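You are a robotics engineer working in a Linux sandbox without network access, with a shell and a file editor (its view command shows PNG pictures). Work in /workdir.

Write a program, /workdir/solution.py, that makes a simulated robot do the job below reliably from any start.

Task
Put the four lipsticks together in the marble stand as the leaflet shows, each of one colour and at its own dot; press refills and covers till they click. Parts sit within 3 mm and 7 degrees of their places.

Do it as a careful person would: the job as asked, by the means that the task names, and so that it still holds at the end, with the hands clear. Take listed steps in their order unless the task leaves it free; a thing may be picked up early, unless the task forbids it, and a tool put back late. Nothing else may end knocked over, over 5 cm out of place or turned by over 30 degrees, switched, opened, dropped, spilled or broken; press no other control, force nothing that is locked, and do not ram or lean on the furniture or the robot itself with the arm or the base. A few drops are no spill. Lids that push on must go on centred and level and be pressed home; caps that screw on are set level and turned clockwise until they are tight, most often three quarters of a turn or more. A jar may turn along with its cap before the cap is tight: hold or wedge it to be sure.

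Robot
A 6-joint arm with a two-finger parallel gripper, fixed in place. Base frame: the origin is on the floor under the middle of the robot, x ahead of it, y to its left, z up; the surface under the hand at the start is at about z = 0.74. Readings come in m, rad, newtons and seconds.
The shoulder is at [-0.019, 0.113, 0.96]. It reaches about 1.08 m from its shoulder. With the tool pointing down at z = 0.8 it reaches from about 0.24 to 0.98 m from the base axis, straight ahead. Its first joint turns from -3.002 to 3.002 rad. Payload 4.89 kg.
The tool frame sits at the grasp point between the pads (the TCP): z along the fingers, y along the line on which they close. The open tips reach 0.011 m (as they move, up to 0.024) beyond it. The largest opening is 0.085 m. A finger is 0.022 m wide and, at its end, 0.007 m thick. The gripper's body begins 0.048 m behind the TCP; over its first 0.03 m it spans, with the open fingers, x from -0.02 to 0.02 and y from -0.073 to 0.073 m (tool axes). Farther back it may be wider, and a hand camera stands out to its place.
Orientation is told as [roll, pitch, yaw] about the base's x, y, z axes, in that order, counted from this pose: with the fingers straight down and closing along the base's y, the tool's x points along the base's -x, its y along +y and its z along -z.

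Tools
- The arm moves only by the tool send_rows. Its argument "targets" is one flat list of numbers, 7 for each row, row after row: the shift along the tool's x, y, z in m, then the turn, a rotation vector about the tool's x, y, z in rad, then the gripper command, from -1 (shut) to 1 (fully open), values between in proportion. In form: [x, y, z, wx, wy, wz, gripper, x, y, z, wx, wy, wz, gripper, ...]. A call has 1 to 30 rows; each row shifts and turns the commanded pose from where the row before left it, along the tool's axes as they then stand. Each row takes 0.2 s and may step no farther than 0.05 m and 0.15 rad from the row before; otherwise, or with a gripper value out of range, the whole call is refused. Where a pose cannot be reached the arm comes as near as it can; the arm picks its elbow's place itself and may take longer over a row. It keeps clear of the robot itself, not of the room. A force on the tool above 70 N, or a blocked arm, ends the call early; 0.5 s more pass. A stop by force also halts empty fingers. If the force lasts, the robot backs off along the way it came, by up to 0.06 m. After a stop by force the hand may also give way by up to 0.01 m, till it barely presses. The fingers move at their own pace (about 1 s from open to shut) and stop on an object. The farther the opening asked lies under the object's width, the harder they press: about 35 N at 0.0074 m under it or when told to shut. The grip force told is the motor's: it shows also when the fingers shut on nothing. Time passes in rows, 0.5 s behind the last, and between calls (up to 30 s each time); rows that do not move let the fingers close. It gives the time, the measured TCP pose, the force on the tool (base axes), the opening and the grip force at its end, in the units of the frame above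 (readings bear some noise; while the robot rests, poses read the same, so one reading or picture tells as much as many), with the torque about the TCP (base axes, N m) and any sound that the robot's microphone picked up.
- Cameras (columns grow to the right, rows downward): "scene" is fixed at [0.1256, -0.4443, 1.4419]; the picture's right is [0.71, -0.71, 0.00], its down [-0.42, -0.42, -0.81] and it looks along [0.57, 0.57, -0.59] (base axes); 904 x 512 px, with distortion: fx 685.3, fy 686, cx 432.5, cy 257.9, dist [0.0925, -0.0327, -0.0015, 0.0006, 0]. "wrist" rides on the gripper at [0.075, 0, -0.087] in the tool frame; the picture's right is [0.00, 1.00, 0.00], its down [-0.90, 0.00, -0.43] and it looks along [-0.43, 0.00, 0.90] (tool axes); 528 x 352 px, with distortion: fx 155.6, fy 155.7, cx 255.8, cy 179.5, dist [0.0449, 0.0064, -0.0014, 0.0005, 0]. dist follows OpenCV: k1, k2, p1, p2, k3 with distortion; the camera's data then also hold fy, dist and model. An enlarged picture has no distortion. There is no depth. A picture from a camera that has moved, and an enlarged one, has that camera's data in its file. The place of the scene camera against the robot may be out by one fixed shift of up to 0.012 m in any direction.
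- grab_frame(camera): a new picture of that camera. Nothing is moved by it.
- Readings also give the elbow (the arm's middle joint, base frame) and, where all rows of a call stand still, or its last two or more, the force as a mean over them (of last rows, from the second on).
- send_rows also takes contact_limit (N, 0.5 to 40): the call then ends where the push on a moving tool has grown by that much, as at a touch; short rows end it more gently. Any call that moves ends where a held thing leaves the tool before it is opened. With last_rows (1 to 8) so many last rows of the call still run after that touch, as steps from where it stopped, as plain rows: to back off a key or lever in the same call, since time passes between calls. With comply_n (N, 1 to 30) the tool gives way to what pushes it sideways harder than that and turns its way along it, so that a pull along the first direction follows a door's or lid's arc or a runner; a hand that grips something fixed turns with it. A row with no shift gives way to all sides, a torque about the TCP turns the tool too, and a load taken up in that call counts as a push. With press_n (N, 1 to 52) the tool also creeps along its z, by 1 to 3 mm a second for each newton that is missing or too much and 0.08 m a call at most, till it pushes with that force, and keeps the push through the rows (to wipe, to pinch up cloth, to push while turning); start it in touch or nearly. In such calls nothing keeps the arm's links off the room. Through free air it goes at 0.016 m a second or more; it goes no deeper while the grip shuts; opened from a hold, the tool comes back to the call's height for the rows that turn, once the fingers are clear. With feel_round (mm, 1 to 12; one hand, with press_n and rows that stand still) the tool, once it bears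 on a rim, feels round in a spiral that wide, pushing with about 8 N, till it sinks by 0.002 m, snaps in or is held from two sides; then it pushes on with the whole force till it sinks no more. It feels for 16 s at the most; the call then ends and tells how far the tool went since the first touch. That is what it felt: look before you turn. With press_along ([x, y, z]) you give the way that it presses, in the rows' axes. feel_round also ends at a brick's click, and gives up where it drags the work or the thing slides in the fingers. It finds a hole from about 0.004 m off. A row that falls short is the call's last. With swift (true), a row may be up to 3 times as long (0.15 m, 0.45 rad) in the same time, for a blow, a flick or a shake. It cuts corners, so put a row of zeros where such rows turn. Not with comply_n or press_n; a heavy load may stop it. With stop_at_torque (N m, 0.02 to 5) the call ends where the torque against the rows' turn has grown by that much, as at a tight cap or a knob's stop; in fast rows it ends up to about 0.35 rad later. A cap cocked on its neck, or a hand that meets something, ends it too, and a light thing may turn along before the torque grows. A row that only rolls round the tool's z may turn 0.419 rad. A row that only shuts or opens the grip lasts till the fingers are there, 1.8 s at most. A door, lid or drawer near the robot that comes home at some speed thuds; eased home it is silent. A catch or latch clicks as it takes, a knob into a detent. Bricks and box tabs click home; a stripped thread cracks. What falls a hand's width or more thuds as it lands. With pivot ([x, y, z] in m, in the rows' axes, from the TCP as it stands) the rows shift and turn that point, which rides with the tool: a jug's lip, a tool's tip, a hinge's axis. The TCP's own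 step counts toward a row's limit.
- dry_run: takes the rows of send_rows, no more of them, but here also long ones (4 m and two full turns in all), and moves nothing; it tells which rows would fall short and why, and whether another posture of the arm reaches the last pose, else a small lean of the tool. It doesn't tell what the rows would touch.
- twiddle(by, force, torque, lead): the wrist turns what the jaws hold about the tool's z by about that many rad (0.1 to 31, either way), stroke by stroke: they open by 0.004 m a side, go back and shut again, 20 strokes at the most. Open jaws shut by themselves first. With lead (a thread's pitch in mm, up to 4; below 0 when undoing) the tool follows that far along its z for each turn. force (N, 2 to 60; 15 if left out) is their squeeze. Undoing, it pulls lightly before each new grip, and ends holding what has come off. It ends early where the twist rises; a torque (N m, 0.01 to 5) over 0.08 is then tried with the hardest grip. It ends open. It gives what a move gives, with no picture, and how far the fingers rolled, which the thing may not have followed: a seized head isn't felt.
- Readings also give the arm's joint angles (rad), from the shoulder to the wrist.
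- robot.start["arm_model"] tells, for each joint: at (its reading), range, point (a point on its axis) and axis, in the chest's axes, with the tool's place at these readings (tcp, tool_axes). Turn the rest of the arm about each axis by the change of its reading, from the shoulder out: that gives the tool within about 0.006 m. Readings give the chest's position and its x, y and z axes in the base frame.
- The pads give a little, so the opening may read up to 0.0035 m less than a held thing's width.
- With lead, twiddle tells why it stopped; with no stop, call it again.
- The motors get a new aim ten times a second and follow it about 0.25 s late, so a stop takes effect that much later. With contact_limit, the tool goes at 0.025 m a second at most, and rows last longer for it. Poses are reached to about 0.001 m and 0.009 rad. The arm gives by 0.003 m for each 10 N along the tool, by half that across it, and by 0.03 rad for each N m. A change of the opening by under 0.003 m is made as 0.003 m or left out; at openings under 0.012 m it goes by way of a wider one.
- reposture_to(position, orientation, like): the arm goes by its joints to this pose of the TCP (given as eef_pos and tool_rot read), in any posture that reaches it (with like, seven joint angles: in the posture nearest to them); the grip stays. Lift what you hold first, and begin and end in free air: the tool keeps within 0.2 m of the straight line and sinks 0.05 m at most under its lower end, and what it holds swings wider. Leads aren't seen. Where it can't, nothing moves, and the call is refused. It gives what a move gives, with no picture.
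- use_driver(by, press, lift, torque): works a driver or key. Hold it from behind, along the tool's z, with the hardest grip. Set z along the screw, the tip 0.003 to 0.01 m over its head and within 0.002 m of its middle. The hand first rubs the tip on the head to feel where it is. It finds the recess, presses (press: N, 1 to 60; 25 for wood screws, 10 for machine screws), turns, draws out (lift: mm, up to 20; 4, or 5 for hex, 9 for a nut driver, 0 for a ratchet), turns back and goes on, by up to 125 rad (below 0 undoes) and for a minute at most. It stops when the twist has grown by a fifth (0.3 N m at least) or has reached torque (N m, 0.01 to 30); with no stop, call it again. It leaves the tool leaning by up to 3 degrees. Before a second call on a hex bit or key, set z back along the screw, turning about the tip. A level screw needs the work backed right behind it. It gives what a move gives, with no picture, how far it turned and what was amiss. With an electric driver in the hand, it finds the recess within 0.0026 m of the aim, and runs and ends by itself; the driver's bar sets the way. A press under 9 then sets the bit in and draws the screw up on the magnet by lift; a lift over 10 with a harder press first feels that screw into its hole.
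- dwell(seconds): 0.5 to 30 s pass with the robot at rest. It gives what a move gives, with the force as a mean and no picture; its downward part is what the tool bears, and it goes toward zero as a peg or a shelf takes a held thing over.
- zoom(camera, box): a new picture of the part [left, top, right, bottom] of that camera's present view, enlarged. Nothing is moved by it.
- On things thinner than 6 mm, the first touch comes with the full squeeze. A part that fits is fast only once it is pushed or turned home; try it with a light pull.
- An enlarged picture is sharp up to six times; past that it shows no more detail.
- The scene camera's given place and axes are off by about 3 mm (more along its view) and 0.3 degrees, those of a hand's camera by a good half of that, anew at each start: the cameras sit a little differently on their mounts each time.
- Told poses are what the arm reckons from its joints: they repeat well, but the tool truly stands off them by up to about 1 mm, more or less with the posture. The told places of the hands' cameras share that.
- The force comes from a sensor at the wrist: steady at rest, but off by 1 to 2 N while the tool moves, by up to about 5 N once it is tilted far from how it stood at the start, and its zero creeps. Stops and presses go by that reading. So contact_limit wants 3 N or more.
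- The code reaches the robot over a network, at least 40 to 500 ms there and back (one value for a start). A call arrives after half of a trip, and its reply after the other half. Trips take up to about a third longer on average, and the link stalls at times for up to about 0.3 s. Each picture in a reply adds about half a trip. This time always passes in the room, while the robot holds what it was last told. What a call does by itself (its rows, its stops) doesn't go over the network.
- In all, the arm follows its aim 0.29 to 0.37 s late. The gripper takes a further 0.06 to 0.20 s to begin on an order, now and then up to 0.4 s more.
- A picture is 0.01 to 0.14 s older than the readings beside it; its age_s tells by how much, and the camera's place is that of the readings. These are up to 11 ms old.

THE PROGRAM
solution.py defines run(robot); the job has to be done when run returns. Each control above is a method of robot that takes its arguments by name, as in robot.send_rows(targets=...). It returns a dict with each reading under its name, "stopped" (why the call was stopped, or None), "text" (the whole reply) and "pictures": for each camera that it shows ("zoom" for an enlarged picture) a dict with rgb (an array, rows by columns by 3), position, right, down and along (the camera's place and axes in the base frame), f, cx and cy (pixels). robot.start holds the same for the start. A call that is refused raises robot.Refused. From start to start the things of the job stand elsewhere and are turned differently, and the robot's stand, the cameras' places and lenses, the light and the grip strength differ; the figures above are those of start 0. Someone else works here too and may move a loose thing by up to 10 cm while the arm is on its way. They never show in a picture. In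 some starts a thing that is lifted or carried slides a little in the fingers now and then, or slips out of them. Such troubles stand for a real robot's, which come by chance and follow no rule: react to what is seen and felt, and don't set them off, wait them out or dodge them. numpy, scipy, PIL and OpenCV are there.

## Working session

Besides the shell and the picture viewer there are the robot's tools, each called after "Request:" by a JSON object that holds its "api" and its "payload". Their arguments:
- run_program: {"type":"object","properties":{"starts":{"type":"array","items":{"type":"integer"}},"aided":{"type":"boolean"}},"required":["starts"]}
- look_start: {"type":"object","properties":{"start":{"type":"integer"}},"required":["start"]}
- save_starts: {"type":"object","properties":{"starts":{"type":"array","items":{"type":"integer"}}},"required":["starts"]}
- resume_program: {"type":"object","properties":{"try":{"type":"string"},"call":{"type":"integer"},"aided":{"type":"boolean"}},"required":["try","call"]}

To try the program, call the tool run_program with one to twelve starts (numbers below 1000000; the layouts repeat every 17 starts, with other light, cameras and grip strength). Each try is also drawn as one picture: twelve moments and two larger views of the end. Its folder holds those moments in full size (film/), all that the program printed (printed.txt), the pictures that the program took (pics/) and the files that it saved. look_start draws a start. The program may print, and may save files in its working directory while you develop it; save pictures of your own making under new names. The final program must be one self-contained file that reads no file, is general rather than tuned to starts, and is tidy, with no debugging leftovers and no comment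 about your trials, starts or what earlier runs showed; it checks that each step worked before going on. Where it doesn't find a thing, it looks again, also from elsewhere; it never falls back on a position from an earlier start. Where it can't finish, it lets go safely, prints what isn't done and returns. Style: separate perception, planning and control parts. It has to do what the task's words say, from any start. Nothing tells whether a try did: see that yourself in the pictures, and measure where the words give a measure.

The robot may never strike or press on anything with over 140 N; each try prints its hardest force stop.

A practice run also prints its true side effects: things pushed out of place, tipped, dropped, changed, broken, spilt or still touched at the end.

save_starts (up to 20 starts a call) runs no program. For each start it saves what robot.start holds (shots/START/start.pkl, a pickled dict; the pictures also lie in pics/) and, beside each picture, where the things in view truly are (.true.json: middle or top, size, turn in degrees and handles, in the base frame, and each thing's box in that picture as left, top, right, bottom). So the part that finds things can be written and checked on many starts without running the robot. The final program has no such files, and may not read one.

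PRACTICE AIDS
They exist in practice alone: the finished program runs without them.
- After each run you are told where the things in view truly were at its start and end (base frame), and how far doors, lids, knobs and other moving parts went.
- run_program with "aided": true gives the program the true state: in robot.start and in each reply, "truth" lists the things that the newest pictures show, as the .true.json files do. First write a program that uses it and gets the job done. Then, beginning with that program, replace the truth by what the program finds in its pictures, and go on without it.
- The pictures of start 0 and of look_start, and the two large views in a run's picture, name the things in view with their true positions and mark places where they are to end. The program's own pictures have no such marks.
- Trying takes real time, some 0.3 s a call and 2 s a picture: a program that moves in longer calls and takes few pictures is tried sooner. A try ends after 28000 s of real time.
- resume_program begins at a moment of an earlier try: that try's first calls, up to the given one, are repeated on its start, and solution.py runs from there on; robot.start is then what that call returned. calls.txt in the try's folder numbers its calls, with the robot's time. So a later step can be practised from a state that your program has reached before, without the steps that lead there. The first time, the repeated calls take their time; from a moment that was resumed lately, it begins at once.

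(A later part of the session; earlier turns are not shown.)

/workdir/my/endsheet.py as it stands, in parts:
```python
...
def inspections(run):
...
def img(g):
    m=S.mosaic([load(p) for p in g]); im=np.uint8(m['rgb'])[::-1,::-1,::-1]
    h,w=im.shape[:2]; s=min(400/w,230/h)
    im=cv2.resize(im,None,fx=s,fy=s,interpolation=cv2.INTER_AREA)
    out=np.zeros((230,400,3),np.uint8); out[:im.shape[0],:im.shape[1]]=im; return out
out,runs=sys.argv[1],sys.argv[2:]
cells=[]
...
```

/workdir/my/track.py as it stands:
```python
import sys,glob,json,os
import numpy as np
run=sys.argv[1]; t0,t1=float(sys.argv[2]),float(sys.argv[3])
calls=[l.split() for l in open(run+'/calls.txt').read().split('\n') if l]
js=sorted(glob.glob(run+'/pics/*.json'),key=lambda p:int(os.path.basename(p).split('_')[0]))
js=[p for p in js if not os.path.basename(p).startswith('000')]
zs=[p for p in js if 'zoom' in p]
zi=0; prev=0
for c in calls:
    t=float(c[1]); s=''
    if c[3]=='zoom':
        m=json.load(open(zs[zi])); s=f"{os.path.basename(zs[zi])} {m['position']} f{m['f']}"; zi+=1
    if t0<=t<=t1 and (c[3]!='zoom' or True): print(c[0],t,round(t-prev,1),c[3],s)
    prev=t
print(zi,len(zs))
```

View /workdir/my/end28.png

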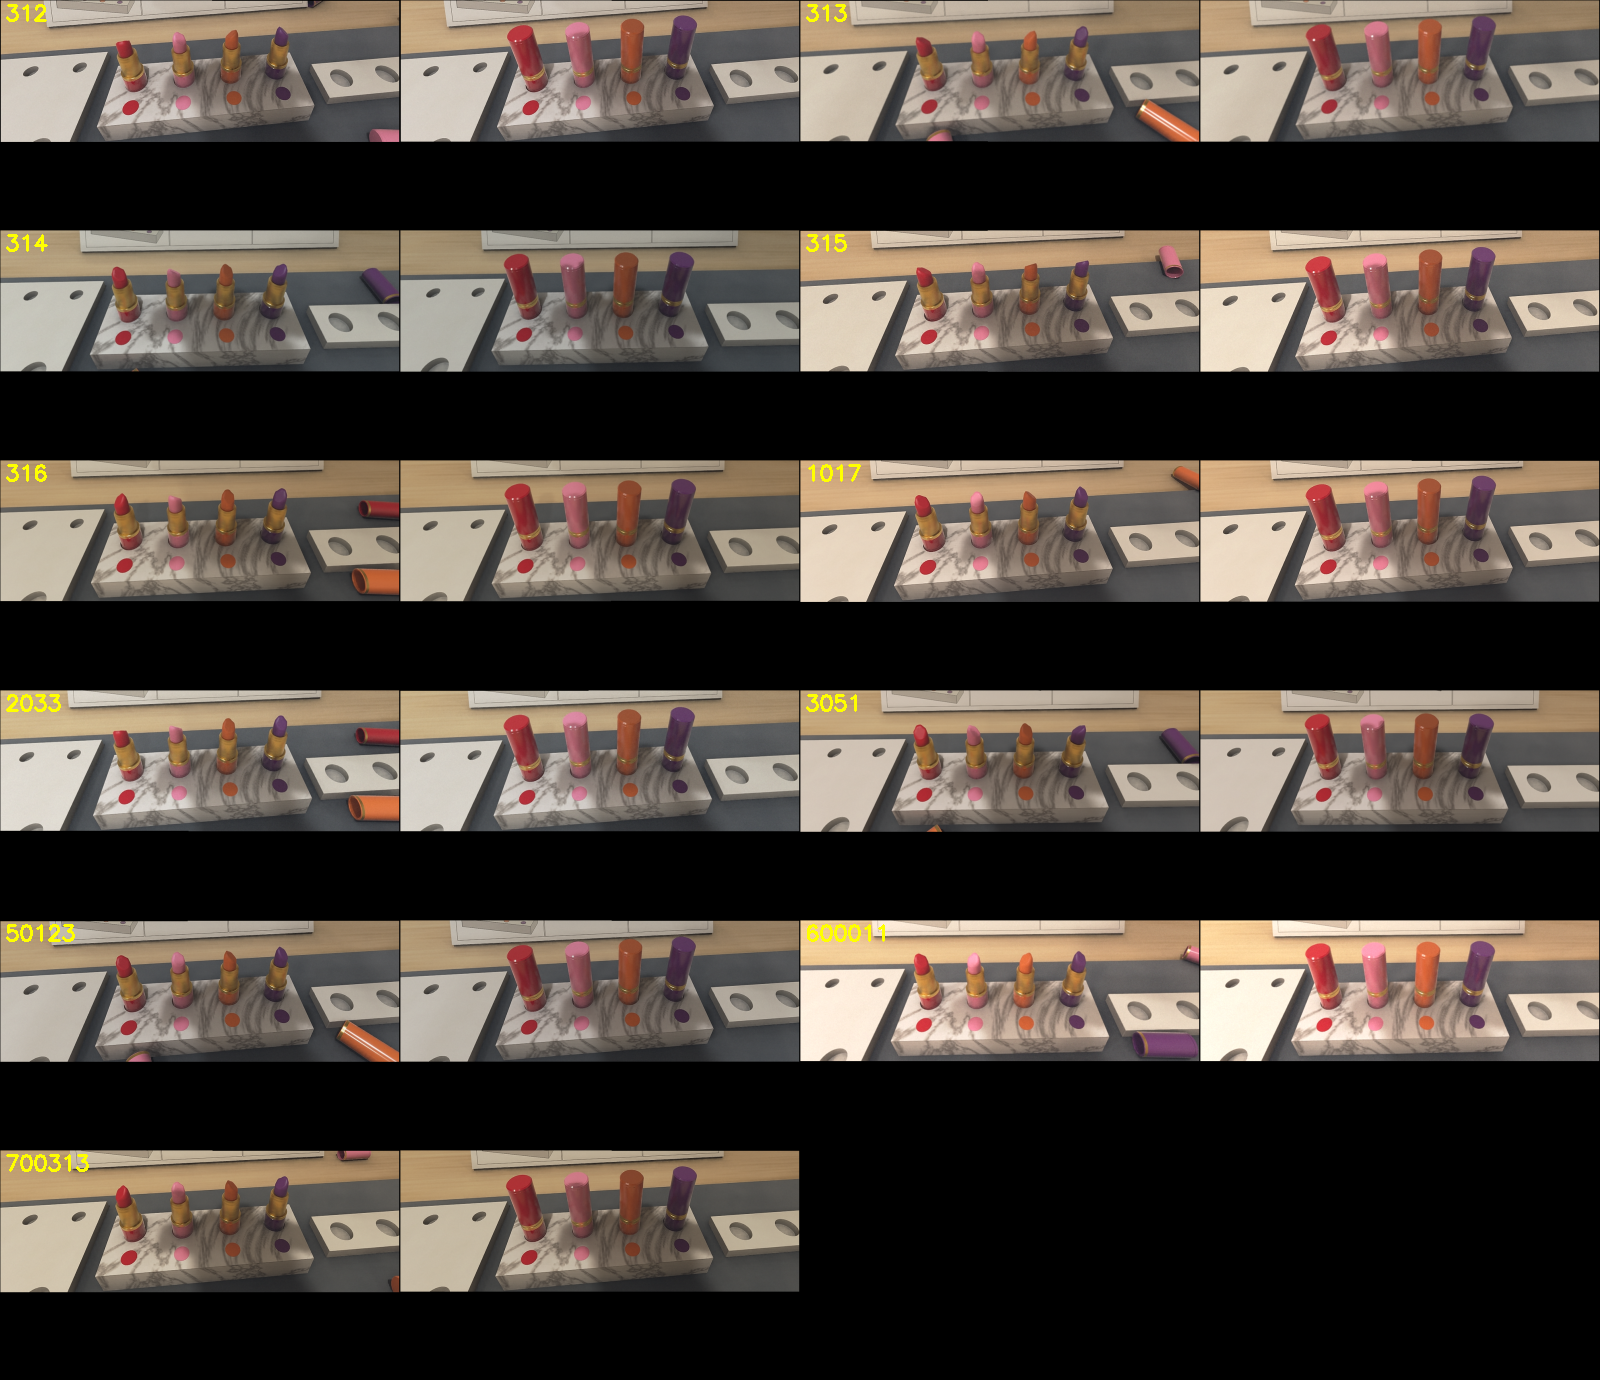

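```bash
cd /workdir && for d in runs/*; do s=$(grep -c "^[a-z]* [a-z]*: it slipped out" $d/printed.txt 2>/dev/null); n=$(grep -c "^Not done" $d/printed.txt 2>/dev/null); if [ "${s:-0}" != 0 ]; then echo -n "$(basename $d):$s/$n "; fi; done; echo; cat my/slips.py | head -40; cat my/drops.py | head -50; cat exp/drops.py
```

```text
023_start102:2/0 023_start103:3/0 023_start107:4/3 024_start204:5/0 024_start210:1/3 024_start215:1/0 024_start220:3/0 025_start221:2/2 025_start223:1/2 025_start229:1/4 026_start250:3/0 027_start300:2/0 027_start304:3/0 028_start2033:1/0 028_start313:3/0 028_start40075:1/2 
import glob,re
for f in sorted(glob.glob('/workdir/runs/02[0-9]_*/log.txt')):
    L=open(f).read().split('\n')
    for i,l in enumerate(L):
        if '!' in l and 'left the tool' in l:
            j=max(k for k in range(i) if ' shut ' in L[k]); g=max(k for k in range(i) if ' grasp ' in L[k]); e=max(k for k in range(i) if ' == ' in L[k])
            t=lambda s:float(s.split()[1][:-1]); n=lambda s:int(s.split()[0][1:])
            print(f.split('/')[3],L[e].split('==')[1],'dt',t(l)-t(L[j]),'calls',n(l)-n(L[j]),re.search(r'row \d+',l)[0],L[g].split('grasp')[1][-38:])
import glob,sys,numpy as np
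R=[]
for f in sorted(glob.glob(f'/workdir/runs/{sys.argv[1]}_*/log.txt')):
    for l in open(f):
        if ' DROP ' in l:
            w=l.split(); a=list(map(float,w[4:11]))
            if w[11]=='end':
                e=list(map(float,w[12:16])); R.append((w[3].split('-')[0],a,e))
            else: print(f.split('/')[3],l.strip())
A=np.array([a+e for k,a,e in R]); K=np.array([k for k,a,e in R])
d=np.hypot(*(A[:,7:9]-A[:,:2]).T); h=A[:,3]; tilt=np.degrees(np.arcsin(np.abs(A[:,6])))
print(len(A),'dist pct',np.percentile(d,[25,50,75,90,100]).round())
for name,m in [('h<55',h<55),('55-85',(h>=55)&(h<85)),('h>85',h>=85),('tilt<20',tilt<20),('20-60',(tilt>=20)&(tilt<60)),('>60',tilt>=60),('front',A[:,0]<-95),('board',np.abs(A[:,0])<=95)]+[(k,K==k) for k in('case','refill','cover')]:
    if m.any(): print(name,m.sum(),np.percentile(d[m],[50,75,90,100]).round(),'min x',A[m,7].min())
for i in np.argsort(A[:,7])[:8]: print(K[i],A[i].round(2).tolist())

_go,_locate,_init=Job.go,Job.locate,Job.__init__
DR=dict(n=0,last=None,miss=0)
def go(self,goal):
    rng=DR.setdefault('rng',np.random.default_rng(int(abs(self.room.board[:3,3].sum()+self.white[0])*1e6)))
    if not self.held or DR['n']>=6 or norm((goal-self.hand.pose)[:3,3])<0.06 or rng.random()>0.4: return _go(self,goal)
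    hand=self.hand
    path=plan_route(self.arm,hand.pose,goal,hand.opening,self.room.solids(),self.held.corners()[::4])
    if path is None or len(path)<8: return _go(self,goal)
    k=int(rng.integers(0,len(path)-3))
    if k>25: hand.follow(path[:k-20],settle=0); done=k-20
    else: done=0
    poses=np.array([hand.pose,*path[done:k+3]]); steps=invert(poses[:-1])@poses[1:]
    cmd=np.full(len(steps),-1.0); cmd[-3:]=2*(self.held_width+5*MM)/FULL_OPENING-1
    hand.aim=self.held_width+5*MM
    hand.note(hand.ask('send_rows',targets=np.column_stack([steps[:,:3,3],turn_vector(steps[:,:3,:3]),cmd]).ravel().tolist()))
    p=self.held.at(invert(self.room.board)@path[k]@self.held.pose)
    DR['n']+=1; DR['last']=p; DR['miss']=0; self.held=None; self.tries[p.key]-=1
    hand.note(hand.ask('dwell',seconds=2))
    raise Setback('test drop')
def locate(self,key):
    p=DR['last']
    try: r=_locate(self,key)
    except Setback as e:
        if p and p.key==key:
            DR['miss']+=1
            if DR['miss']==2:
                LOG('DROP',key,*np.round(p.middle*1e3),p.corners()[:,2].min()*1e3,*p.axis,'lost',str(e)); DR['last']=None; self.tries[key]=99
        raise
    if p and p.key==key:
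        q=r[0].at(invert(self.room.board)@r[0].pose)
        LOG('DROP',key,*np.round(p.middle*1e3),p.corners()[:,2].min()*1e3,*p.axis,'end',*np.round(q.middle*1e3),q.axis[2]); DR['last']=None
    return r
Job.go,Job.locate=go,locate
_keep=KEEP
def KEEP(views,tag,job,**k):
    if tag!='survey' or len(job.room.parts)<12: _keep(views,tag,job,**k)
_print=print
def print(*a,**k):
    if k or 'test drop' not in a[0]: _print(*a,**k)
```

```bash
cd /workdir && ./py my/drops.py '02[45]' 2>&1 | cut -c1-200; python3 my/track.py runs/028_start2033 60 330 | grep -v zoom | wc -l; cat > my/standtrack.py <<'EOF'
import sys,glob,json,os
sys.argv=[sys.argv[0],'/tmp/x.png',sys.argv[1]]
exec(open('/workdir/my/endsheet.py').read().split("out,runs=")[0])
g=inspections(sys.argv[2])
cells=[]
for k,x in enumerate(g[:6]):
    a=img(x)[:150]; cv2.putText(a,os.path.basename(x[0])[:4],(5,20),0,0.7,(0,255,255),2); cells.append(a)
cv2.imwrite('/workdir/my/st.png',np.vstack([np.hstack(cells[:3]),np.hstack(cells[3:6])]))
EOF
./py my/standtrack.py runs/028_start2033
```

```text
024_start207 [585 796] DROP case-orange 38.00 28.00 92.00 73.74 0.0016 -0.0030 1.00 lost it was not found
024_start207 [939 1283] DROP case-purple 10.00 -28.00 102.00 83.88 0.0017 -0.0012 1.00 lost it was not found
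025_start227 [1384 1597] DROP refill-red -16.00 82.00 110.00 79.62 0.11 -0.15 0.98 lost it was not found
025_start236 [507 470] DROP case-purple -86.00 308.00 62.00 51.69 -0.53 0.85 -0.0001 lost it was not found
137 dist pct [ 13.  29.  50. 101. 478.]
h<55 42 [ 27.  40. 126. 362.] min x -374.0
55-85 62 [ 24.  47.  75. 478.] min x -399.0
h>85 33 [ 42.  71. 131. 285.] min x -302.0
tilt<20 56 [ 33.  55. 122. 478.] min x -399.0
20-60 34 [ 37.  63. 100. 373.] min x -374.0
>60 47 [ 17.  34.  61. 281.] min x -172.0
front 33 [ 37.  50.  74. 265.] min x -349.0
board 100 [ 26.  52. 113. 478.] min x -399.0
case 58 [ 16.  31.  58. 373.] min x -338.0
refill 67 [ 38.  61. 123. 478.] min x -399.0
cover 12 [ 40.  84. 128. 265.] min x -264.0
refill [-66.0, 117.0, 77.0, 67.91, -0.45, 0.89, 0.06, -399.0, -226.0, 8.0, -0.0]
refill [-57.0, -20.0, 73.0, 44.43, 0.47, -0.22, 0.86, -374.0, -194.0, 8.0, 0.0]
refill [-336.0, -264.0, 61.0, 52.73, -0.92, 0.38, -0.0, -349.0, -252.0, 8.0, -0.0]
case [-43.0, 129.0, 97.0, 76.64, 0.37, -0.63, 0.68, -338.0, -100.0, 10.0, -0.0]
refill [-269.0, -229.0, 97.0, 88.04, -0.6, 0.8, -0.0, -302.0, -192.0, 9.0, -0.0]
case [-232.0, 286.0, 71.0, 60.53, -0.78, 0.62, 0.0, -271.0, 339.0, 11.0, -0.0]
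cover [-128.0, 33.0, 60.0, 49.28, -0.77, 0.64, -0.0, -264.0, -195.0, 10.0, -0.0]
refill [-53.0, -30.0, 142.0, 133.42, -1.0, 0.04, 0.03, -260.0, -226.0, 9.0, -0.0]
97
```

View /workdir/my/st.png

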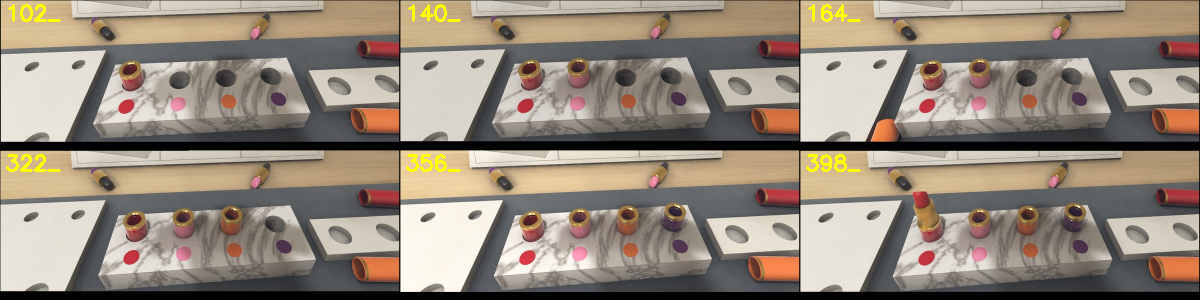

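```bash
cd /workdir && md5sum solution.py my/final_a.py runs/028_start2033/solution.py
```

```text
3e0dc3e74df97b8b0f1805f2249b3a0b  solution.py
3e0dc3e74df97b8b0f1805f2249b3a0b  my/final_a.py
3e0dc3e74df97b8b0f1805f2249b3a0b  runs/028_start2033/solution.py
```

```bash
cd /workdir && grep -n -B4 -A14 "left the tool" runs/023_start102/log.txt | cut -c1-210 | head -44; cat mk.sh; grep -n "def TRUE" -A12 -r exp my/*.py mk.sh dev.py | head -30
```

```text
143-[304 470] look refill-orange d[-0.0, 0.0, 0.0] 0.1deg 
144-[304 470] grasp 4.4(a45B r0 g5.0 d7.1 h29 w17)
145-[307 476] down d[-0.1, -0.4, -0.4] 0.2deg [-2.1, 1.6, -0.3]
146-[308 478] shut 0.0167 [-1.7, 2.0, 0.0]
147:[310 485]    ! ['stopped in row 20: the held thing left the tool; the commanded pose is now the measured one']
148-[310 485] SETBACK orange refill it slipped out 
149-[313 490] == refill-orange 2
150-[316 492] inspect d[-0.4, -0.0, 0.0] 0.0deg 0.98
151-[316 492] height refill-red -0.32 0.99
152-[316 492] height refill-pink -0.44 0.94
153-[316 492] height refill-orange 0.55 0.22
154-[316 492] height refill-orange 0.55 0.22
155-[316 492] height case-orange -0.26 0.92
156-[316 492] height case-purple -0.0234 0.94
157-[422 555] survey 12 11
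158-[428 572] checked refill-orange 0.94 0.87 0.95
159-[428 572] look refill-orange d[-0.3, -1.8, 0.0] 1.8deg 
160-[432 577] checked refill-orange 0.94 0.85 0.97
161-[432 577] look refill-orange d[-0.0, -0.0, 0.0] 0.0deg 
--
234-[560 796] look cover-pink d[0.0, 0.2, 0.0] 0.1deg 
235-[560 796] grasp 2.2(a60A r-0 g5.0 d9.1 h35 w21)
236-[563 802] down d[-0.5, 0.2, -0.6] 0.4deg [-0.7, 2.3, 1.0]
237-[564 804] shut 0.0203 [0.6, 2.1, 1.7]
238:[567 816]    ! ['stopped in row 9: the held thing left the tool; the commanded pose is now the measured one']
239-[567 816] SETBACK pink cover it slipped out 
240-[570 820] == cover-pink 2
241-[573 823] inspect d[-0.1, 0.0, -0.0] 0.0deg 0.98
242-[573 823] height cover-red -0.26 0.95
243-[573 823] height cover-pink -1.14 0.29
244-[573 823] height cover-pink 24.45 0.27
245-[573 823] height refill-pink -0.50 0.91
246-[573 823] height refill-orange -0.37 0.92
247-[573 823] height refill-purple -0.36 0.93
248-[675 884] survey 12 11
249-[681 902] checked cover-pink 0.99 0.90 0.92
250-[681 902] look cover-pink d[-0.9, -0.9, 0.0] 1.6deg 
251-[685 913] checked cover-pink 0.96 0.84 0.93
252-[685 913] look cover-pink d[-0.0, 0.1, 0.0] 0.1deg 
#!/bin/bash
cd /workdir; cat src/*.py exp/util.py $@ > solution.py; python3 -m pyflakes solution.py 2>/dev/null || python3 -m py_compile solution.py
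exp/util.py:19:def TRUE(part):
exp/util.py-20-    t=[x for x in NOW.get('truth',[]) if x['name'].endswith(part.kind)]
exp/util.py-21-    if not t: return ''
exp/util.py-22-    x=min(t,key=lambda x:norm(part.middle-x['centre']))
exp/util.py-23-    return f"true{np.round((part.middle-x['centre'])*1e3,1).tolist()} {angle_between(part.axis,UP)/DEG-x['tilt']:.0f}"
exp/util.py-24-def GRIP(pl,part):
exp/util.py-25-    g=invert(part.pose)@pl.pose; a=np.arccos(-g[2,2]); tip=apply(g,[[0,0,tip_reach(pl.width)]])[0]; d=dot(tip[:2],unit(g[:2,2]))+.011*abs(np.cos(a))
exp/util.py-26-    return f"{pl.cost:.1f}(a{a/DEG:.0f}{'B' if g[2,0]>.01 else 'A'} r{np.arcsin(pl.pose[2,1])/DEG:.0f} g{(pl.opening-pl.width)*500:.1f} d{d*1e3:.1f} h{tip[2]*1e3:.0f} w{pl.width*1e3:.0f})"
exp/util.py-27-class Spy:
exp/util.py-28-    def __init__(s,robot): s.r=robot; s.start=robot.start; s.Refused=robot.Refused
exp/util.py-29-    def __getattr__(s,name):
exp/util.py-30-        def call(**k):
exp/util.py-31-            r=getattr(s.r,name)(**k); NOW['n']=NOW.get('n',0)+1; NOW['t']=r.get('t',NOW.get('t',0))
```

Request:
{"api": "run_program", "payload": {"starts": [8101,17003,25007,91234,123456,234567,345678,456789,567891,678912,789123,891234], "aided": false}}

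```text
start 8101: the program ran to its end; ended at 751 s after 489 calls; force stops 0; side effects: none; picture: runs/029_start8101/film.png
truly, at the start (base frame, m): lipstick case middle [0.714, 0.58, 0.766], turned -88.0 degrees; lipstick case middle [0.544, 0.585, 0.766], turned 175.0 degrees; lipstick case middle [0.556, 0.297, 0.766], turned 26.0 degrees; lipstick case middle [0.54, 0.371, 0.766], turned 14.0 degrees; lipstick refill middle [0.67, 0.521, 0.781], turned -90.0 degrees; lipstick cover middle [0.537, 0.15, 0.758], turned 96.0 degrees; lipstick refill middle [0.753, 0.217, 0.749], turned 35.0 degrees; lipstick cover middle [0.702, 0.031, 0.758], turned -111.0 degrees; lipstick refill middle [0.789, 0.506, 0.749], turned -9.0 degrees; lipstick cover middle [0.608, -0.187, 0.751], turned 90.0 degrees; lipstick refill middle [0.746, 0.163, 0.749], turned 159.0 degrees; lipstick cover middle [0.5, 0.05, 0.751], turned 66.0 degrees; lipstick stand middle [0.622, 0.265, 0.761], turned -90.0 degrees; lipstick work board middle [0.625, 0.265, 0.75], turned -90.0 degrees
truly, at the end (base frame, m): lipstick case middle [0.631, 0.337, 0.776], turned 20.0 degrees; lipstick case middle [0.632, 0.289, 0.776], turned -68.0 degrees; lipstick case middle [0.632, 0.24, 0.776], turned 145.0 degrees; lipstick case middle [0.632, 0.192, 0.776], turned 134.0 degrees; lipstick cover middle [0.631, 0.337, 0.818], turned 169.0 degrees; lipstick cover middle [0.632, 0.289, 0.818], turned -178.0 degrees; lipstick cover middle [0.632, 0.24, 0.818], turned 85.0 degrees; lipstick cover middle [0.632, 0.192, 0.818], turned -139.0 degrees; lipstick stand middle [0.623, 0.265, 0.761], turned -90.0 degrees; lipstick work board middle [0.625, 0.265, 0.75], turned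 -90.0 degrees; lipstick leaflet middle [0.88, 0.265, 0.873], turned -90.0 degrees
purple refill: the fingers missed it

start 17003: the program ran to its end; ended at 1009 s after 584 calls; force stops 0; side effects: none; picture: runs/029_start17003/film.png
truly, at the start (base frame, m): lipstick case middle [0.654, 0.424, 0.766], turned 127.0 degrees; lipstick case middle [0.596, 0.639, 0.758], turned 116.0 degrees; lipstick case middle [0.828, 0.698, 0.758], turned 102.0 degrees; lipstick case middle [0.68, 0.621, 0.769], turned -90.0 degrees; lipstick refill middle [0.613, 0.467, 0.75], turned -131.0 degrees; lipstick cover middle [0.66, 0.151, 0.759], turned 43.0 degrees; lipstick refill middle [0.792, 0.47, 0.757], turned 130.0 degrees; lipstick cover middle [0.678, 0.107, 0.759], turned 134.0 degrees; lipstick refill middle [0.742, 0.712, 0.756], turned -84.0 degrees; lipstick cover middle [0.804, 0.125, 0.758], turned 113.0 degrees; lipstick refill middle [0.836, 0.372, 0.75], turned 33.0 degrees; lipstick cover middle [0.734, 0.017, 0.758], turned 90.0 degrees
truly, at the end (base frame, m): lipstick case middle [0.731, 0.437, 0.776], turned -173.0 degrees; lipstick case middle [0.732, 0.389, 0.776], turned 148.0 degrees; lipstick case middle [0.731, 0.341, 0.776], turned 82.0 degrees; lipstick case middle [0.732, 0.293, 0.776], turned -61.0 degrees; lipstick cover middle [0.731, 0.437, 0.818], turned -166.0 degrees; lipstick cover middle [0.732, 0.389, 0.818], turned -179.0 degrees; lipstick cover middle [0.731, 0.341, 0.818], turned -177.0 degrees; lipstick cover middle [0.732, 0.293, 0.818], turned 165.0 degrees; lipstick stand middle [0.722, 0.365, 0.761], turned -90.0 degrees; lipstick work board middle [0.725, 0.365, 0.75], turned -90.0 degrees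; lipstick leaflet middle [0.98, 0.381, 0.873], turned -89.0 degrees

start 25007: the program ran to its end; ended at 885 s after 517 calls; force stops 0; side effects: none; picture: runs/029_start25007/film.png
truly, at the start (base frame, m): lipstick case middle [0.75, 0.427, 0.758], turned 51.0 degrees; lipstick case middle [0.601, 0.389, 0.75], turned -91.0 degrees; lipstick case middle [0.849, 0.308, 0.75], turned 90.0 degrees; lipstick case middle [0.596, 0.312, 0.75], turned 93.0 degrees; lipstick refill middle [0.645, 0.258, 0.756], turned -18.0 degrees; lipstick cover middle [0.685, -0.126, 0.758], turned -21.0 degrees; lipstick refill middle [0.788, -0.073, 0.757], turned -63.0 degrees; lipstick cover middle [0.883, -0.224, 0.751], turned -179.0 degrees; lipstick refill middle [0.691, 0.457, 0.749], turned -71.0 degrees; lipstick cover middle [0.644, -0.084, 0.758], turned 83.0 degrees; lipstick refill middle [0.838, 0.203, 0.748], turned 113.0 degrees; lipstick cover middle [0.601, -0.145, 0.751], turned 176.0 degrees
truly, at the end (base frame, m): lipstick case middle [0.731, 0.137, 0.776], turned 38.0 degrees; lipstick case middle [0.731, 0.089, 0.776], turned 91.0 degrees; lipstick case middle [0.731, 0.04, 0.776], turned 58.0 degrees; lipstick case middle [0.732, -0.008, 0.776], turned 112.0 degrees; lipstick cover middle [0.731, 0.137, 0.818], turned -173.0 degrees; lipstick cover middle [0.731, 0.089, 0.818], turned -111.0 degrees; lipstick cover middle [0.731, 0.04, 0.818], turned -154.0 degrees; lipstick cover middle [0.732, -0.008, 0.818], turned 54.0 degrees; lipstick stand middle [0.722, 0.065, 0.761], turned -90.0 degrees; lipstick work board middle [0.725, 0.065, 0.75], turned -90.0 degrees; lipstick leaflet middle [0.972, 0.049, 0.873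], turned -90.0 degrees

start 91234: the program ran to its end; ended at 923 s after 665 calls; force stops 0; side effects: none; picture: runs/029_start91234/film.png
truly, at the start (base frame, m): lipstick case middle [0.513, 0.521, 0.75], turned -91.0 degrees; lipstick case middle [0.535, 0.749, 0.758], turned -135.0 degrees; lipstick case middle [0.523, 0.477, 0.758], turned -36.0 degrees; lipstick case middle [0.58, 0.621, 0.769], turned -90.0 degrees; lipstick refill middle [0.734, 0.675, 0.75], turned 60.0 degrees; lipstick cover middle [0.546, 0.267, 0.759], turned -169.0 degrees; lipstick refill middle [0.739, 0.494, 0.748], turned -71.0 degrees; lipstick cover middle [0.479, 0.438, 0.751], turned -42.0 degrees; lipstick refill middle [0.736, 0.598, 0.748], turned -8.0 degrees; lipstick cover middle [0.659, 0.041, 0.758], turned 174.0 degrees; lipstick refill middle [0.758, 0.583, 0.748], turned -45.0 degrees; lipstick cover middle [0.707, 0.019, 0.758], turned 26.0 degrees
truly, at the end (base frame, m): lipstick case middle [0.63, 0.438, 0.776], turned -145.0 degrees; lipstick case middle [0.631, 0.389, 0.776], turned -140.0 degrees; lipstick case middle [0.631, 0.341, 0.776], turned 9.0 degrees; lipstick case middle [0.632, 0.293, 0.776], turned -46.0 degrees; lipstick cover middle [0.63, 0.438, 0.818], turned -173.0 degrees; lipstick cover middle [0.631, 0.389, 0.818], turned -116.0 degrees; lipstick cover middle [0.631, 0.341, 0.818], turned -103.0 degrees; lipstick cover middle [0.632, 0.293, 0.818], turned -153.0 degrees; lipstick stand middle [0.622, 0.365, 0.761], turned -90.0 degrees; lipstick work board middle [0.625, 0.365, 0.75], turned -90.0 degrees; lipstick leaflet middle [0.88, 0.365, 0.873], turned -90.0 degrees
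pink case: it has moved

start 123456: the program ran to its end; ended at 815 s after 532 calls; force stops 0; side effects: none; picture: runs/029_start123456/film.png
truly, at the start (base frame, m): lipstick case middle [0.657, 0.404, 0.766], turned -151.0 degrees; lipstick case middle [0.695, 0.741, 0.758], turned -116.0 degrees; lipstick case middle [0.641, 0.516, 0.766], turned 63.0 degrees; lipstick case middle [0.622, 0.597, 0.758], turned 124.0 degrees; lipstick refill middle [0.548, 0.466, 0.749], turned -176.0 degrees; lipstick cover middle [0.662, 0.205, 0.759], turned -64.0 degrees; lipstick refill middle [0.798, 0.238, 0.757], turned -108.0 degrees; lipstick cover middle [0.63, 0.117, 0.757], turned -179.0 degrees; lipstick refill middle [0.872, 0.627, 0.749], turned -6.0 degrees; lipstick cover middle [0.811, -0.006, 0.75], turned -91.0 degrees; lipstick refill middle [0.837, 0.537, 0.748], turned 78.0 degrees; lipstick cover middle [0.567, 0.317, 0.751], turned -10.0 degrees
truly, at the end (base frame, m): lipstick case middle [0.731, 0.436, 0.776], turned -105.0 degrees; lipstick case middle [0.73, 0.389, 0.776], turned -91.0 degrees; lipstick case middle [0.73, 0.341, 0.776], turned 110.0 degrees; lipstick case middle [0.731, 0.293, 0.776], turned 154.0 degrees; lipstick cover middle [0.731, 0.436, 0.818], turned -142.0 degrees; lipstick cover middle [0.73, 0.389, 0.818], turned 153.0 degrees; lipstick cover middle [0.73, 0.341, 0.818], turned 155.0 degrees; lipstick cover middle [0.731, 0.293, 0.818], turned 151.0 degrees; lipstick stand middle [0.722, 0.365, 0.761], turned -90.0 degrees; lipstick work board middle [0.725, 0.365, 0.75], turned -90.0 degrees; lipstick leaflet middle [0.975, 0.279, 0.873], turned -91.0 degrees

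start 234567: the program ran to its end; ended at 1127 s after 823 calls; force stops 0; side effects: none; picture: runs/029_start234567/film.png
truly, at the start (base frame, m): lipstick case middle [0.589, 0.395, 0.766], turned 129.0 degrees; lipstick case middle [0.574, 0.705, 0.758], turned 130.0 degrees; lipstick case middle [0.566, 0.243, 0.75], turned 88.0 degrees; lipstick case middle [0.63, 0.571, 0.769], turned -90.0 degrees; lipstick refill middle [0.677, 0.753, 0.749], turned -90.0 degrees; lipstick cover middle [0.772, 0.022, 0.757], turned -31.0 degrees; lipstick refill middle [0.789, 0.526, 0.748], turned -18.0 degrees; lipstick cover middle [0.711, 0.038, 0.758], turned -170.0 degrees; lipstick refill middle [0.792, 0.579, 0.749], turned 108.0 degrees; lipstick cover middle [0.624, -0.014, 0.759], turned 93.0 degrees; lipstick refill middle [0.798, 0.342, 0.748], turned 62.0 degrees; lipstick cover middle [0.778, 0.076, 0.75], turned -91.0 degrees; lipstick stand middle [0.672, 0.315, 0.761], turned -90.0 degrees
truly, at the end (base frame, m): lipstick case middle [0.681, 0.387, 0.776], turned 174.0 degrees; lipstick case middle [0.681, 0.338, 0.776], turned 131.0 degrees; lipstick case middle [0.682, 0.291, 0.776], turned 12.0 degrees; lipstick case middle [0.682, 0.242, 0.776], turned -57.0 degrees; lipstick cover middle [0.681, 0.387, 0.818], turned -137.0 degrees; lipstick cover middle [0.681, 0.338, 0.818], turned -161.0 degrees; lipstick cover middle [0.682, 0.291, 0.818], turned 134.0 degrees; lipstick cover middle [0.682, 0.242, 0.818], turned 103.0 degrees; lipstick stand middle [0.672, 0.315, 0.761], turned -90.0 degrees; lipstick work board middle [0.675, 0.315, 0.75], turned -90.0 degrees; lipstick leaflet middle [0.93, 0.315, 0.873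], turned -90.0 degrees
pink cover: it slipped out
purple cover: it has moved

start 345678: the program ran to its end; ended at 940 s after 533 calls; force stops 0; side effects: none; picture: runs/029_start345678/film.png
truly, at the start (base frame, m): lipstick case middle [0.75, 0.427, 0.758], turned 51.0 degrees; lipstick case middle [0.601, 0.389, 0.75], turned -91.0 degrees; lipstick case middle [0.849, 0.308, 0.75], turned 90.0 degrees; lipstick case middle [0.596, 0.312, 0.75], turned 93.0 degrees; lipstick refill middle [0.645, 0.258, 0.756], turned -18.0 degrees; lipstick cover middle [0.685, -0.126, 0.758], turned -21.0 degrees; lipstick refill middle [0.788, -0.073, 0.757], turned -63.0 degrees; lipstick cover middle [0.883, -0.224, 0.751], turned -179.0 degrees; lipstick refill middle [0.691, 0.457, 0.749], turned -71.0 degrees; lipstick cover middle [0.644, -0.084, 0.758], turned 83.0 degrees; lipstick refill middle [0.838, 0.203, 0.748], turned 113.0 degrees; lipstick cover middle [0.601, -0.145, 0.751], turned 176.0 degrees
truly, at the end (base frame, m): lipstick case middle [0.731, 0.137, 0.776], turned 21.0 degrees; lipstick case middle [0.731, 0.089, 0.776], turned 91.0 degrees; lipstick case middle [0.731, 0.041, 0.776], turned 60.0 degrees; lipstick case middle [0.732, -0.007, 0.776], turned -101.0 degrees; lipstick cover middle [0.731, 0.137, 0.818], turned 142.0 degrees; lipstick cover middle [0.731, 0.089, 0.818], turned -141.0 degrees; lipstick cover middle [0.731, 0.041, 0.818], turned 176.0 degrees; lipstick cover middle [0.732, -0.007, 0.818], turned 23.0 degrees; lipstick stand middle [0.722, 0.065, 0.761], turned -90.0 degrees; lipstick work board middle [0.725, 0.065, 0.75], turned -90.0 degrees; lipstick leaflet middle [0.972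, 0.049, 0.873], turned -90.0 degrees
purple case: it has moved

start 456789: the program ran to its end; ended at 848 s after 623 calls; force stops 0; side effects: none; picture: runs/029_start456789/film.png
truly, at the start (base frame, m): lipstick case middle [0.377, 0.726, 0.758], turned -160.0 degrees; lipstick case middle [0.2, 0.634, 0.766], turned -128.0 degrees; lipstick case middle [0.228, 0.583, 0.758], turned -45.0 degrees; lipstick case middle [0.254, 0.637, 0.769], turned -45.0 degrees; lipstick refill middle [0.236, 0.446, 0.749], turned 49.0 degrees; lipstick cover middle [0.744, 0.297, 0.758], turned -108.0 degrees; lipstick refill middle [0.446, 0.624, 0.756], turned -161.0 degrees; lipstick cover middle [0.54, 0.296, 0.759], turned -135.0 degrees; lipstick refill middle [0.327, 0.737, 0.757], turned -137.0 degrees; lipstick cover middle [0.679, 0.216, 0.758], turned -156.0 degrees; lipstick refill middle [0.509, 0.613, 0.749], turned 101.0 degrees; lipstick cover middle [0.746, 0.434, 0.751], turned 67.0 degrees; lipstick stand middle [0.465, 0.486, 0.761], turned -45.0 degrees; lipstick work board middle [0.467, 0.488, 0.75], turned -45.0 degrees
truly, at the end (base frame, m): lipstick case middle [0.42, 0.543, 0.776], turned -4.0 degrees; lipstick case middle [0.454, 0.51, 0.776], turned 2.0 degrees; lipstick case middle [0.488, 0.475, 0.776], turned -82.0 degrees; lipstick case middle [0.522, 0.441, 0.776], turned -80.0 degrees; lipstick cover middle [0.42, 0.543, 0.818], turned 166.0 degrees; lipstick cover middle [0.454, 0.51, 0.818], turned 176.0 degrees; lipstick cover middle [0.488, 0.475, 0.818], turned -146.0 degrees; lipstick cover middle [0.522, 0.441, 0.818], turned 150.0 degrees; lipstick stand middle [0.465, 0.486, 0.761], turned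 -45.0 degrees; lipstick work board middle [0.467, 0.488, 0.75], turned -45.0 degrees; lipstick leaflet middle [0.647, 0.668, 0.873], turned -45.0 degrees
red cover: it slipped out

start 567891: the program ran to its end; ended at 1187 s after 719 calls; force stops 0; side effects: none; picture: runs/029_start567891/film.png
truly, at the start (base frame, m): lipstick case middle [0.207, 0.645, 0.75], turned 135.0 degrees; lipstick case middle [0.016, 0.911, 0.758], turned 38.0 degrees; lipstick case middle [0.055, 0.804, 0.75], turned 135.0 degrees; lipstick case middle [0.166, 0.7, 0.75], turned 137.0 degrees; lipstick refill middle [0.159, 0.978, 0.757], turned -136.0 degrees; lipstick cover middle [0.438, 0.479, 0.758], turned 110.0 degrees; lipstick refill middle [0.493, 0.595, 0.757], turned -172.0 degrees; lipstick cover middle [0.394, 0.533, 0.759], turned -143.0 degrees; lipstick refill middle [0.085, 0.981, 0.748], turned 126.0 degrees; lipstick cover middle [0.615, 0.532, 0.758], turned 147.0 degrees; lipstick refill middle [0.282, 0.918, 0.748], turned -90.0 degrees; lipstick cover middle [0.592, 0.68, 0.75], turned 79.0 degrees
truly, at the end (base frame, m): lipstick case middle [0.28, 0.755, 0.776], turned 95.0 degrees; lipstick case middle [0.314, 0.722, 0.776], turned 166.0 degrees; lipstick case middle [0.347, 0.687, 0.776], turned -120.0 degrees; lipstick case middle [0.382, 0.653, 0.776], turned -139.0 degrees; lipstick cover middle [0.28, 0.755, 0.818], turned 22.0 degrees; lipstick cover middle [0.314, 0.722, 0.818], turned -160.0 degrees; lipstick cover middle [0.347, 0.687, 0.818], turned -153.0 degrees; lipstick cover middle [0.382, 0.653, 0.818], turned -160.0 degrees; lipstick stand middle [0.324, 0.698, 0.761], turned -45.0 degrees; lipstick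 work board middle [0.326, 0.7, 0.75], turned -45.0 degrees; lipstick leaflet middle [0.474, 0.898, 0.873], turned -44.0 degrees
pink case: it slipped out

start 678912: the program ran to its end; ended at 847 s after 550 calls; force stops 0; side effects: none; picture: runs/029_start678912/film.png
truly, at the start (base frame, m): lipstick case middle [0.75, 0.427, 0.758], turned 51.0 degrees; lipstick case middle [0.602, 0.389, 0.75], turned -91.0 degrees; lipstick case middle [0.849, 0.307, 0.75], turned 90.0 degrees; lipstick case middle [0.596, 0.312, 0.75], turned 93.0 degrees; lipstick refill middle [0.645, 0.258, 0.756], turned -18.0 degrees; lipstick cover middle [0.685, -0.127, 0.758], turned -21.0 degrees; lipstick refill middle [0.788, -0.073, 0.757], turned -63.0 degrees; lipstick cover middle [0.883, -0.224, 0.751], turned -179.0 degrees; lipstick refill middle [0.691, 0.456, 0.749], turned -71.0 degrees; lipstick cover middle [0.644, -0.084, 0.758], turned 83.0 degrees; lipstick refill middle [0.838, 0.202, 0.748], turned 113.0 degrees; lipstick cover middle [0.601, -0.145, 0.751], turned 176.0 degrees
truly, at the end (base frame, m): lipstick case middle [0.73, 0.136, 0.776], turned -68.0 degrees; lipstick case middle [0.73, 0.089, 0.776], turned 91.0 degrees; lipstick case middle [0.73, 0.041, 0.776], turned 61.0 degrees; lipstick case middle [0.731, -0.007, 0.776], turned 93.0 degrees; lipstick cover middle [0.73, 0.136, 0.818], turned -176.0 degrees; lipstick cover middle [0.73, 0.089, 0.818], turned -112.0 degrees; lipstick cover middle [0.73, 0.041, 0.818], turned -157.0 degrees; lipstick cover middle [0.731, -0.007, 0.818], turned 55.0 degrees; lipstick stand middle [0.722, 0.065, 0.761], turned -90.0 degrees; lipstick work board middle [0.725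, 0.065, 0.75], turned -90.0 degrees; lipstick leaflet middle [0.972, 0.048, 0.873], turned -90.0 degrees

start 789123: the program ran to its end; ended at 960 s after 517 calls; force stops 0; side effects: none; picture: runs/029_start789123/film.png
truly, at the start (base frame, m): lipstick case middle [0.75, 0.427, 0.758], turned 51.0 degrees; lipstick case middle [0.601, 0.389, 0.75], turned -91.0 degrees; lipstick case middle [0.849, 0.308, 0.75], turned 90.0 degrees; lipstick case middle [0.596, 0.312, 0.75], turned 93.0 degrees; lipstick refill middle [0.645, 0.258, 0.756], turned -18.0 degrees; lipstick cover middle [0.685, -0.126, 0.758], turned -21.0 degrees; lipstick refill middle [0.788, -0.073, 0.757], turned -63.0 degrees; lipstick cover middle [0.883, -0.224, 0.751], turned -179.0 degrees; lipstick refill middle [0.691, 0.457, 0.749], turned -71.0 degrees; lipstick cover middle [0.644, -0.084, 0.758], turned 83.0 degrees; lipstick refill middle [0.838, 0.203, 0.748], turned 113.0 degrees; lipstick cover middle [0.601, -0.145, 0.751], turned 176.0 degrees; lipstick stand middle [0.722, 0.065, 0.761], turned -90.0 degrees; lipstick work board middle [0.725, 0.065, 0.75], turned -90.0 degrees
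truly, at the end (base frame, m): lipstick case middle [0.731, 0.137, 0.776], turned 156.0 degrees; lipstick case middle [0.731, 0.088, 0.776], turned 87.0 degrees; lipstick case middle [0.732, 0.04, 0.776], turned 54.0 degrees; lipstick case middle [0.732, -0.008, 0.776], turned 101.0 degrees; lipstick cover middle [0.731, 0.137, 0.818], turned 140.0 degrees; lipstick cover middle [0.731, 0.088, 0.818], turned -141.0 degrees; lipstick cover middle [0.732, 0.04, 0.818], turned -64.0 degrees; lipstick cover middle [0.732, -0.008, 0.818], turned 127.0 degrees; lipstick stand middle [0.722, 0.065, 0.761], turned -90.0 degrees; lipstick work board middle [0.725, 0.065, 0.75], turned -90.0 degrees; lipstick leaflet middle [0.972, 0.049, 0.873], turned -90.0 degrees

start 891234: the program ran to its end; ended at 882 s after 601 calls; force stops 0; side effects: none; picture: runs/029_start891234/film.png
truly, at the start (base frame, m): lipstick case middle [0.714, 0.58, 0.766], turned -88.0 degrees; lipstick case middle [0.544, 0.585, 0.766], turned 175.0 degrees; lipstick case middle [0.556, 0.297, 0.766], turned 26.0 degrees; lipstick case middle [0.54, 0.371, 0.766], turned 14.0 degrees; lipstick refill middle [0.67, 0.521, 0.781], turned -90.0 degrees; lipstick cover middle [0.537, 0.15, 0.758], turned 96.0 degrees; lipstick refill middle [0.753, 0.217, 0.749], turned 35.0 degrees; lipstick cover middle [0.702, 0.031, 0.758], turned -111.0 degrees; lipstick refill middle [0.789, 0.506, 0.749], turned -9.0 degrees; lipstick cover middle [0.608, -0.187, 0.751], turned 90.0 degrees; lipstick refill middle [0.746, 0.163, 0.749], turned 159.0 degrees; lipstick cover middle [0.5, 0.05, 0.751], turned 66.0 degrees
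truly, at the end (base frame, m): lipstick case middle [0.631, 0.336, 0.776], turned 158.0 degrees; lipstick case middle [0.631, 0.288, 0.776], turned 75.0 degrees; lipstick case middle [0.631, 0.24, 0.776], turned 71.0 degrees; lipstick case middle [0.632, 0.192, 0.776], turned 56.0 degrees; lipstick cover middle [0.631, 0.336, 0.818], turned -161.0 degrees; lipstick cover middle [0.631, 0.288, 0.818], turned -115.0 degrees; lipstick cover middle [0.631, 0.24, 0.818], turned 127.0 degrees; lipstick cover middle [0.632, 0.192, 0.818], turned 146.0 degrees; lipstick stand middle [0.622, 0.265, 0.761], turned -90.0 degrees; lipstick work board middle [0.625, 0.265, 0.75], turned -90.0 degrees; lipstick leaflet middle [0.88, 0.265, 0.873], turned -90.0 degrees
orange cover: it has moved
```

```bash
cd /workdir && ./py my/endsheet.py my/end29.png runs/029_start* >/dev/null && ./py - <<'EOF'
import cv2,numpy as np
im=cv2.imread('/workdir/my/end29.png')
cv2.imwrite('/workdir/my/end29.png',np.vstack([im[i:i+145] for i in range(0,len(im),230)]))
EOF
for w in "slipped out" "has moved" "missed it" "Not done" "Not sure"; do echo "$w: $(cat runs/02[789]_*/printed.txt | grep -c "$w") lines in $(grep -l "$w" runs/02[789]_*/printed.txt | wc -l) tries"; done
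md5sum solution.py runs/029_start891234/solution.py; grep -n "^import\|^from\|open(\|LOG\|KEEP\|truth" solution.py; grep -n "  # " solution.py | grep -v -- "-----"
```

```text
slipped out: 13 lines in 8 tries
has moved: 11 lines in 11 tries
missed it: 2 lines in 2 tries
Not done: 2 lines in 1 tries
Not sure: 0 lines in 0 tries
3e0dc3e74df97b8b0f1805f2249b3a0b  solution.py
3e0dc3e74df97b8b0f1805f2249b3a0b  runs/029_start891234/solution.py
7:import contextlib
8:import itertools
9:from collections import defaultdict
10:from dataclasses import dataclass, field
12:import cv2
13:import numpy as np
14:from scipy.ndimage import gaussian_filter1d
15:from scipy.spatial.transform import Rotation
192:DESK = np.array([(-430, -655, -40), (360, 660, 0)]) * MM      # walls rise at its +x and -y edges
1065:CARRYING_STRIDE = 16 * MM      # slow, so that a part that slips out does not roll far
1483:    GIVE = 0.28 * MM       # how far the arm yields to a newton
1601:        self.doubted = set()      # fitted, but then not seen in place
1608:        self.held = None      # in the tool's frame
1987:        except (Setback, ValueError, cv2.error) as setback:      # the last two: a picture that shows too little
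```

View /workdir/my/end29.png

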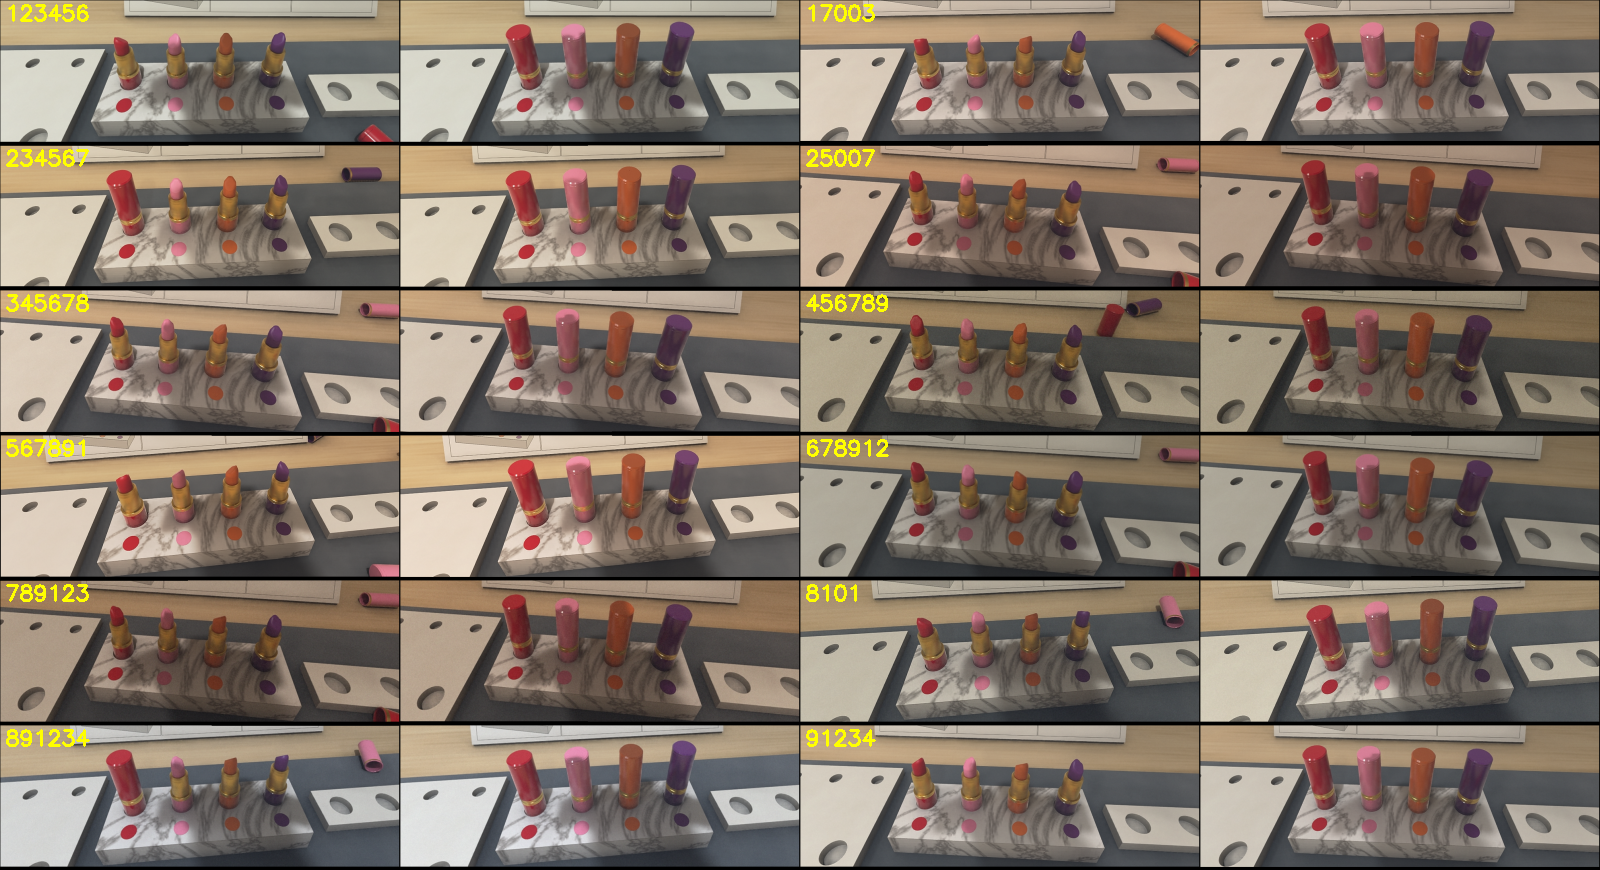

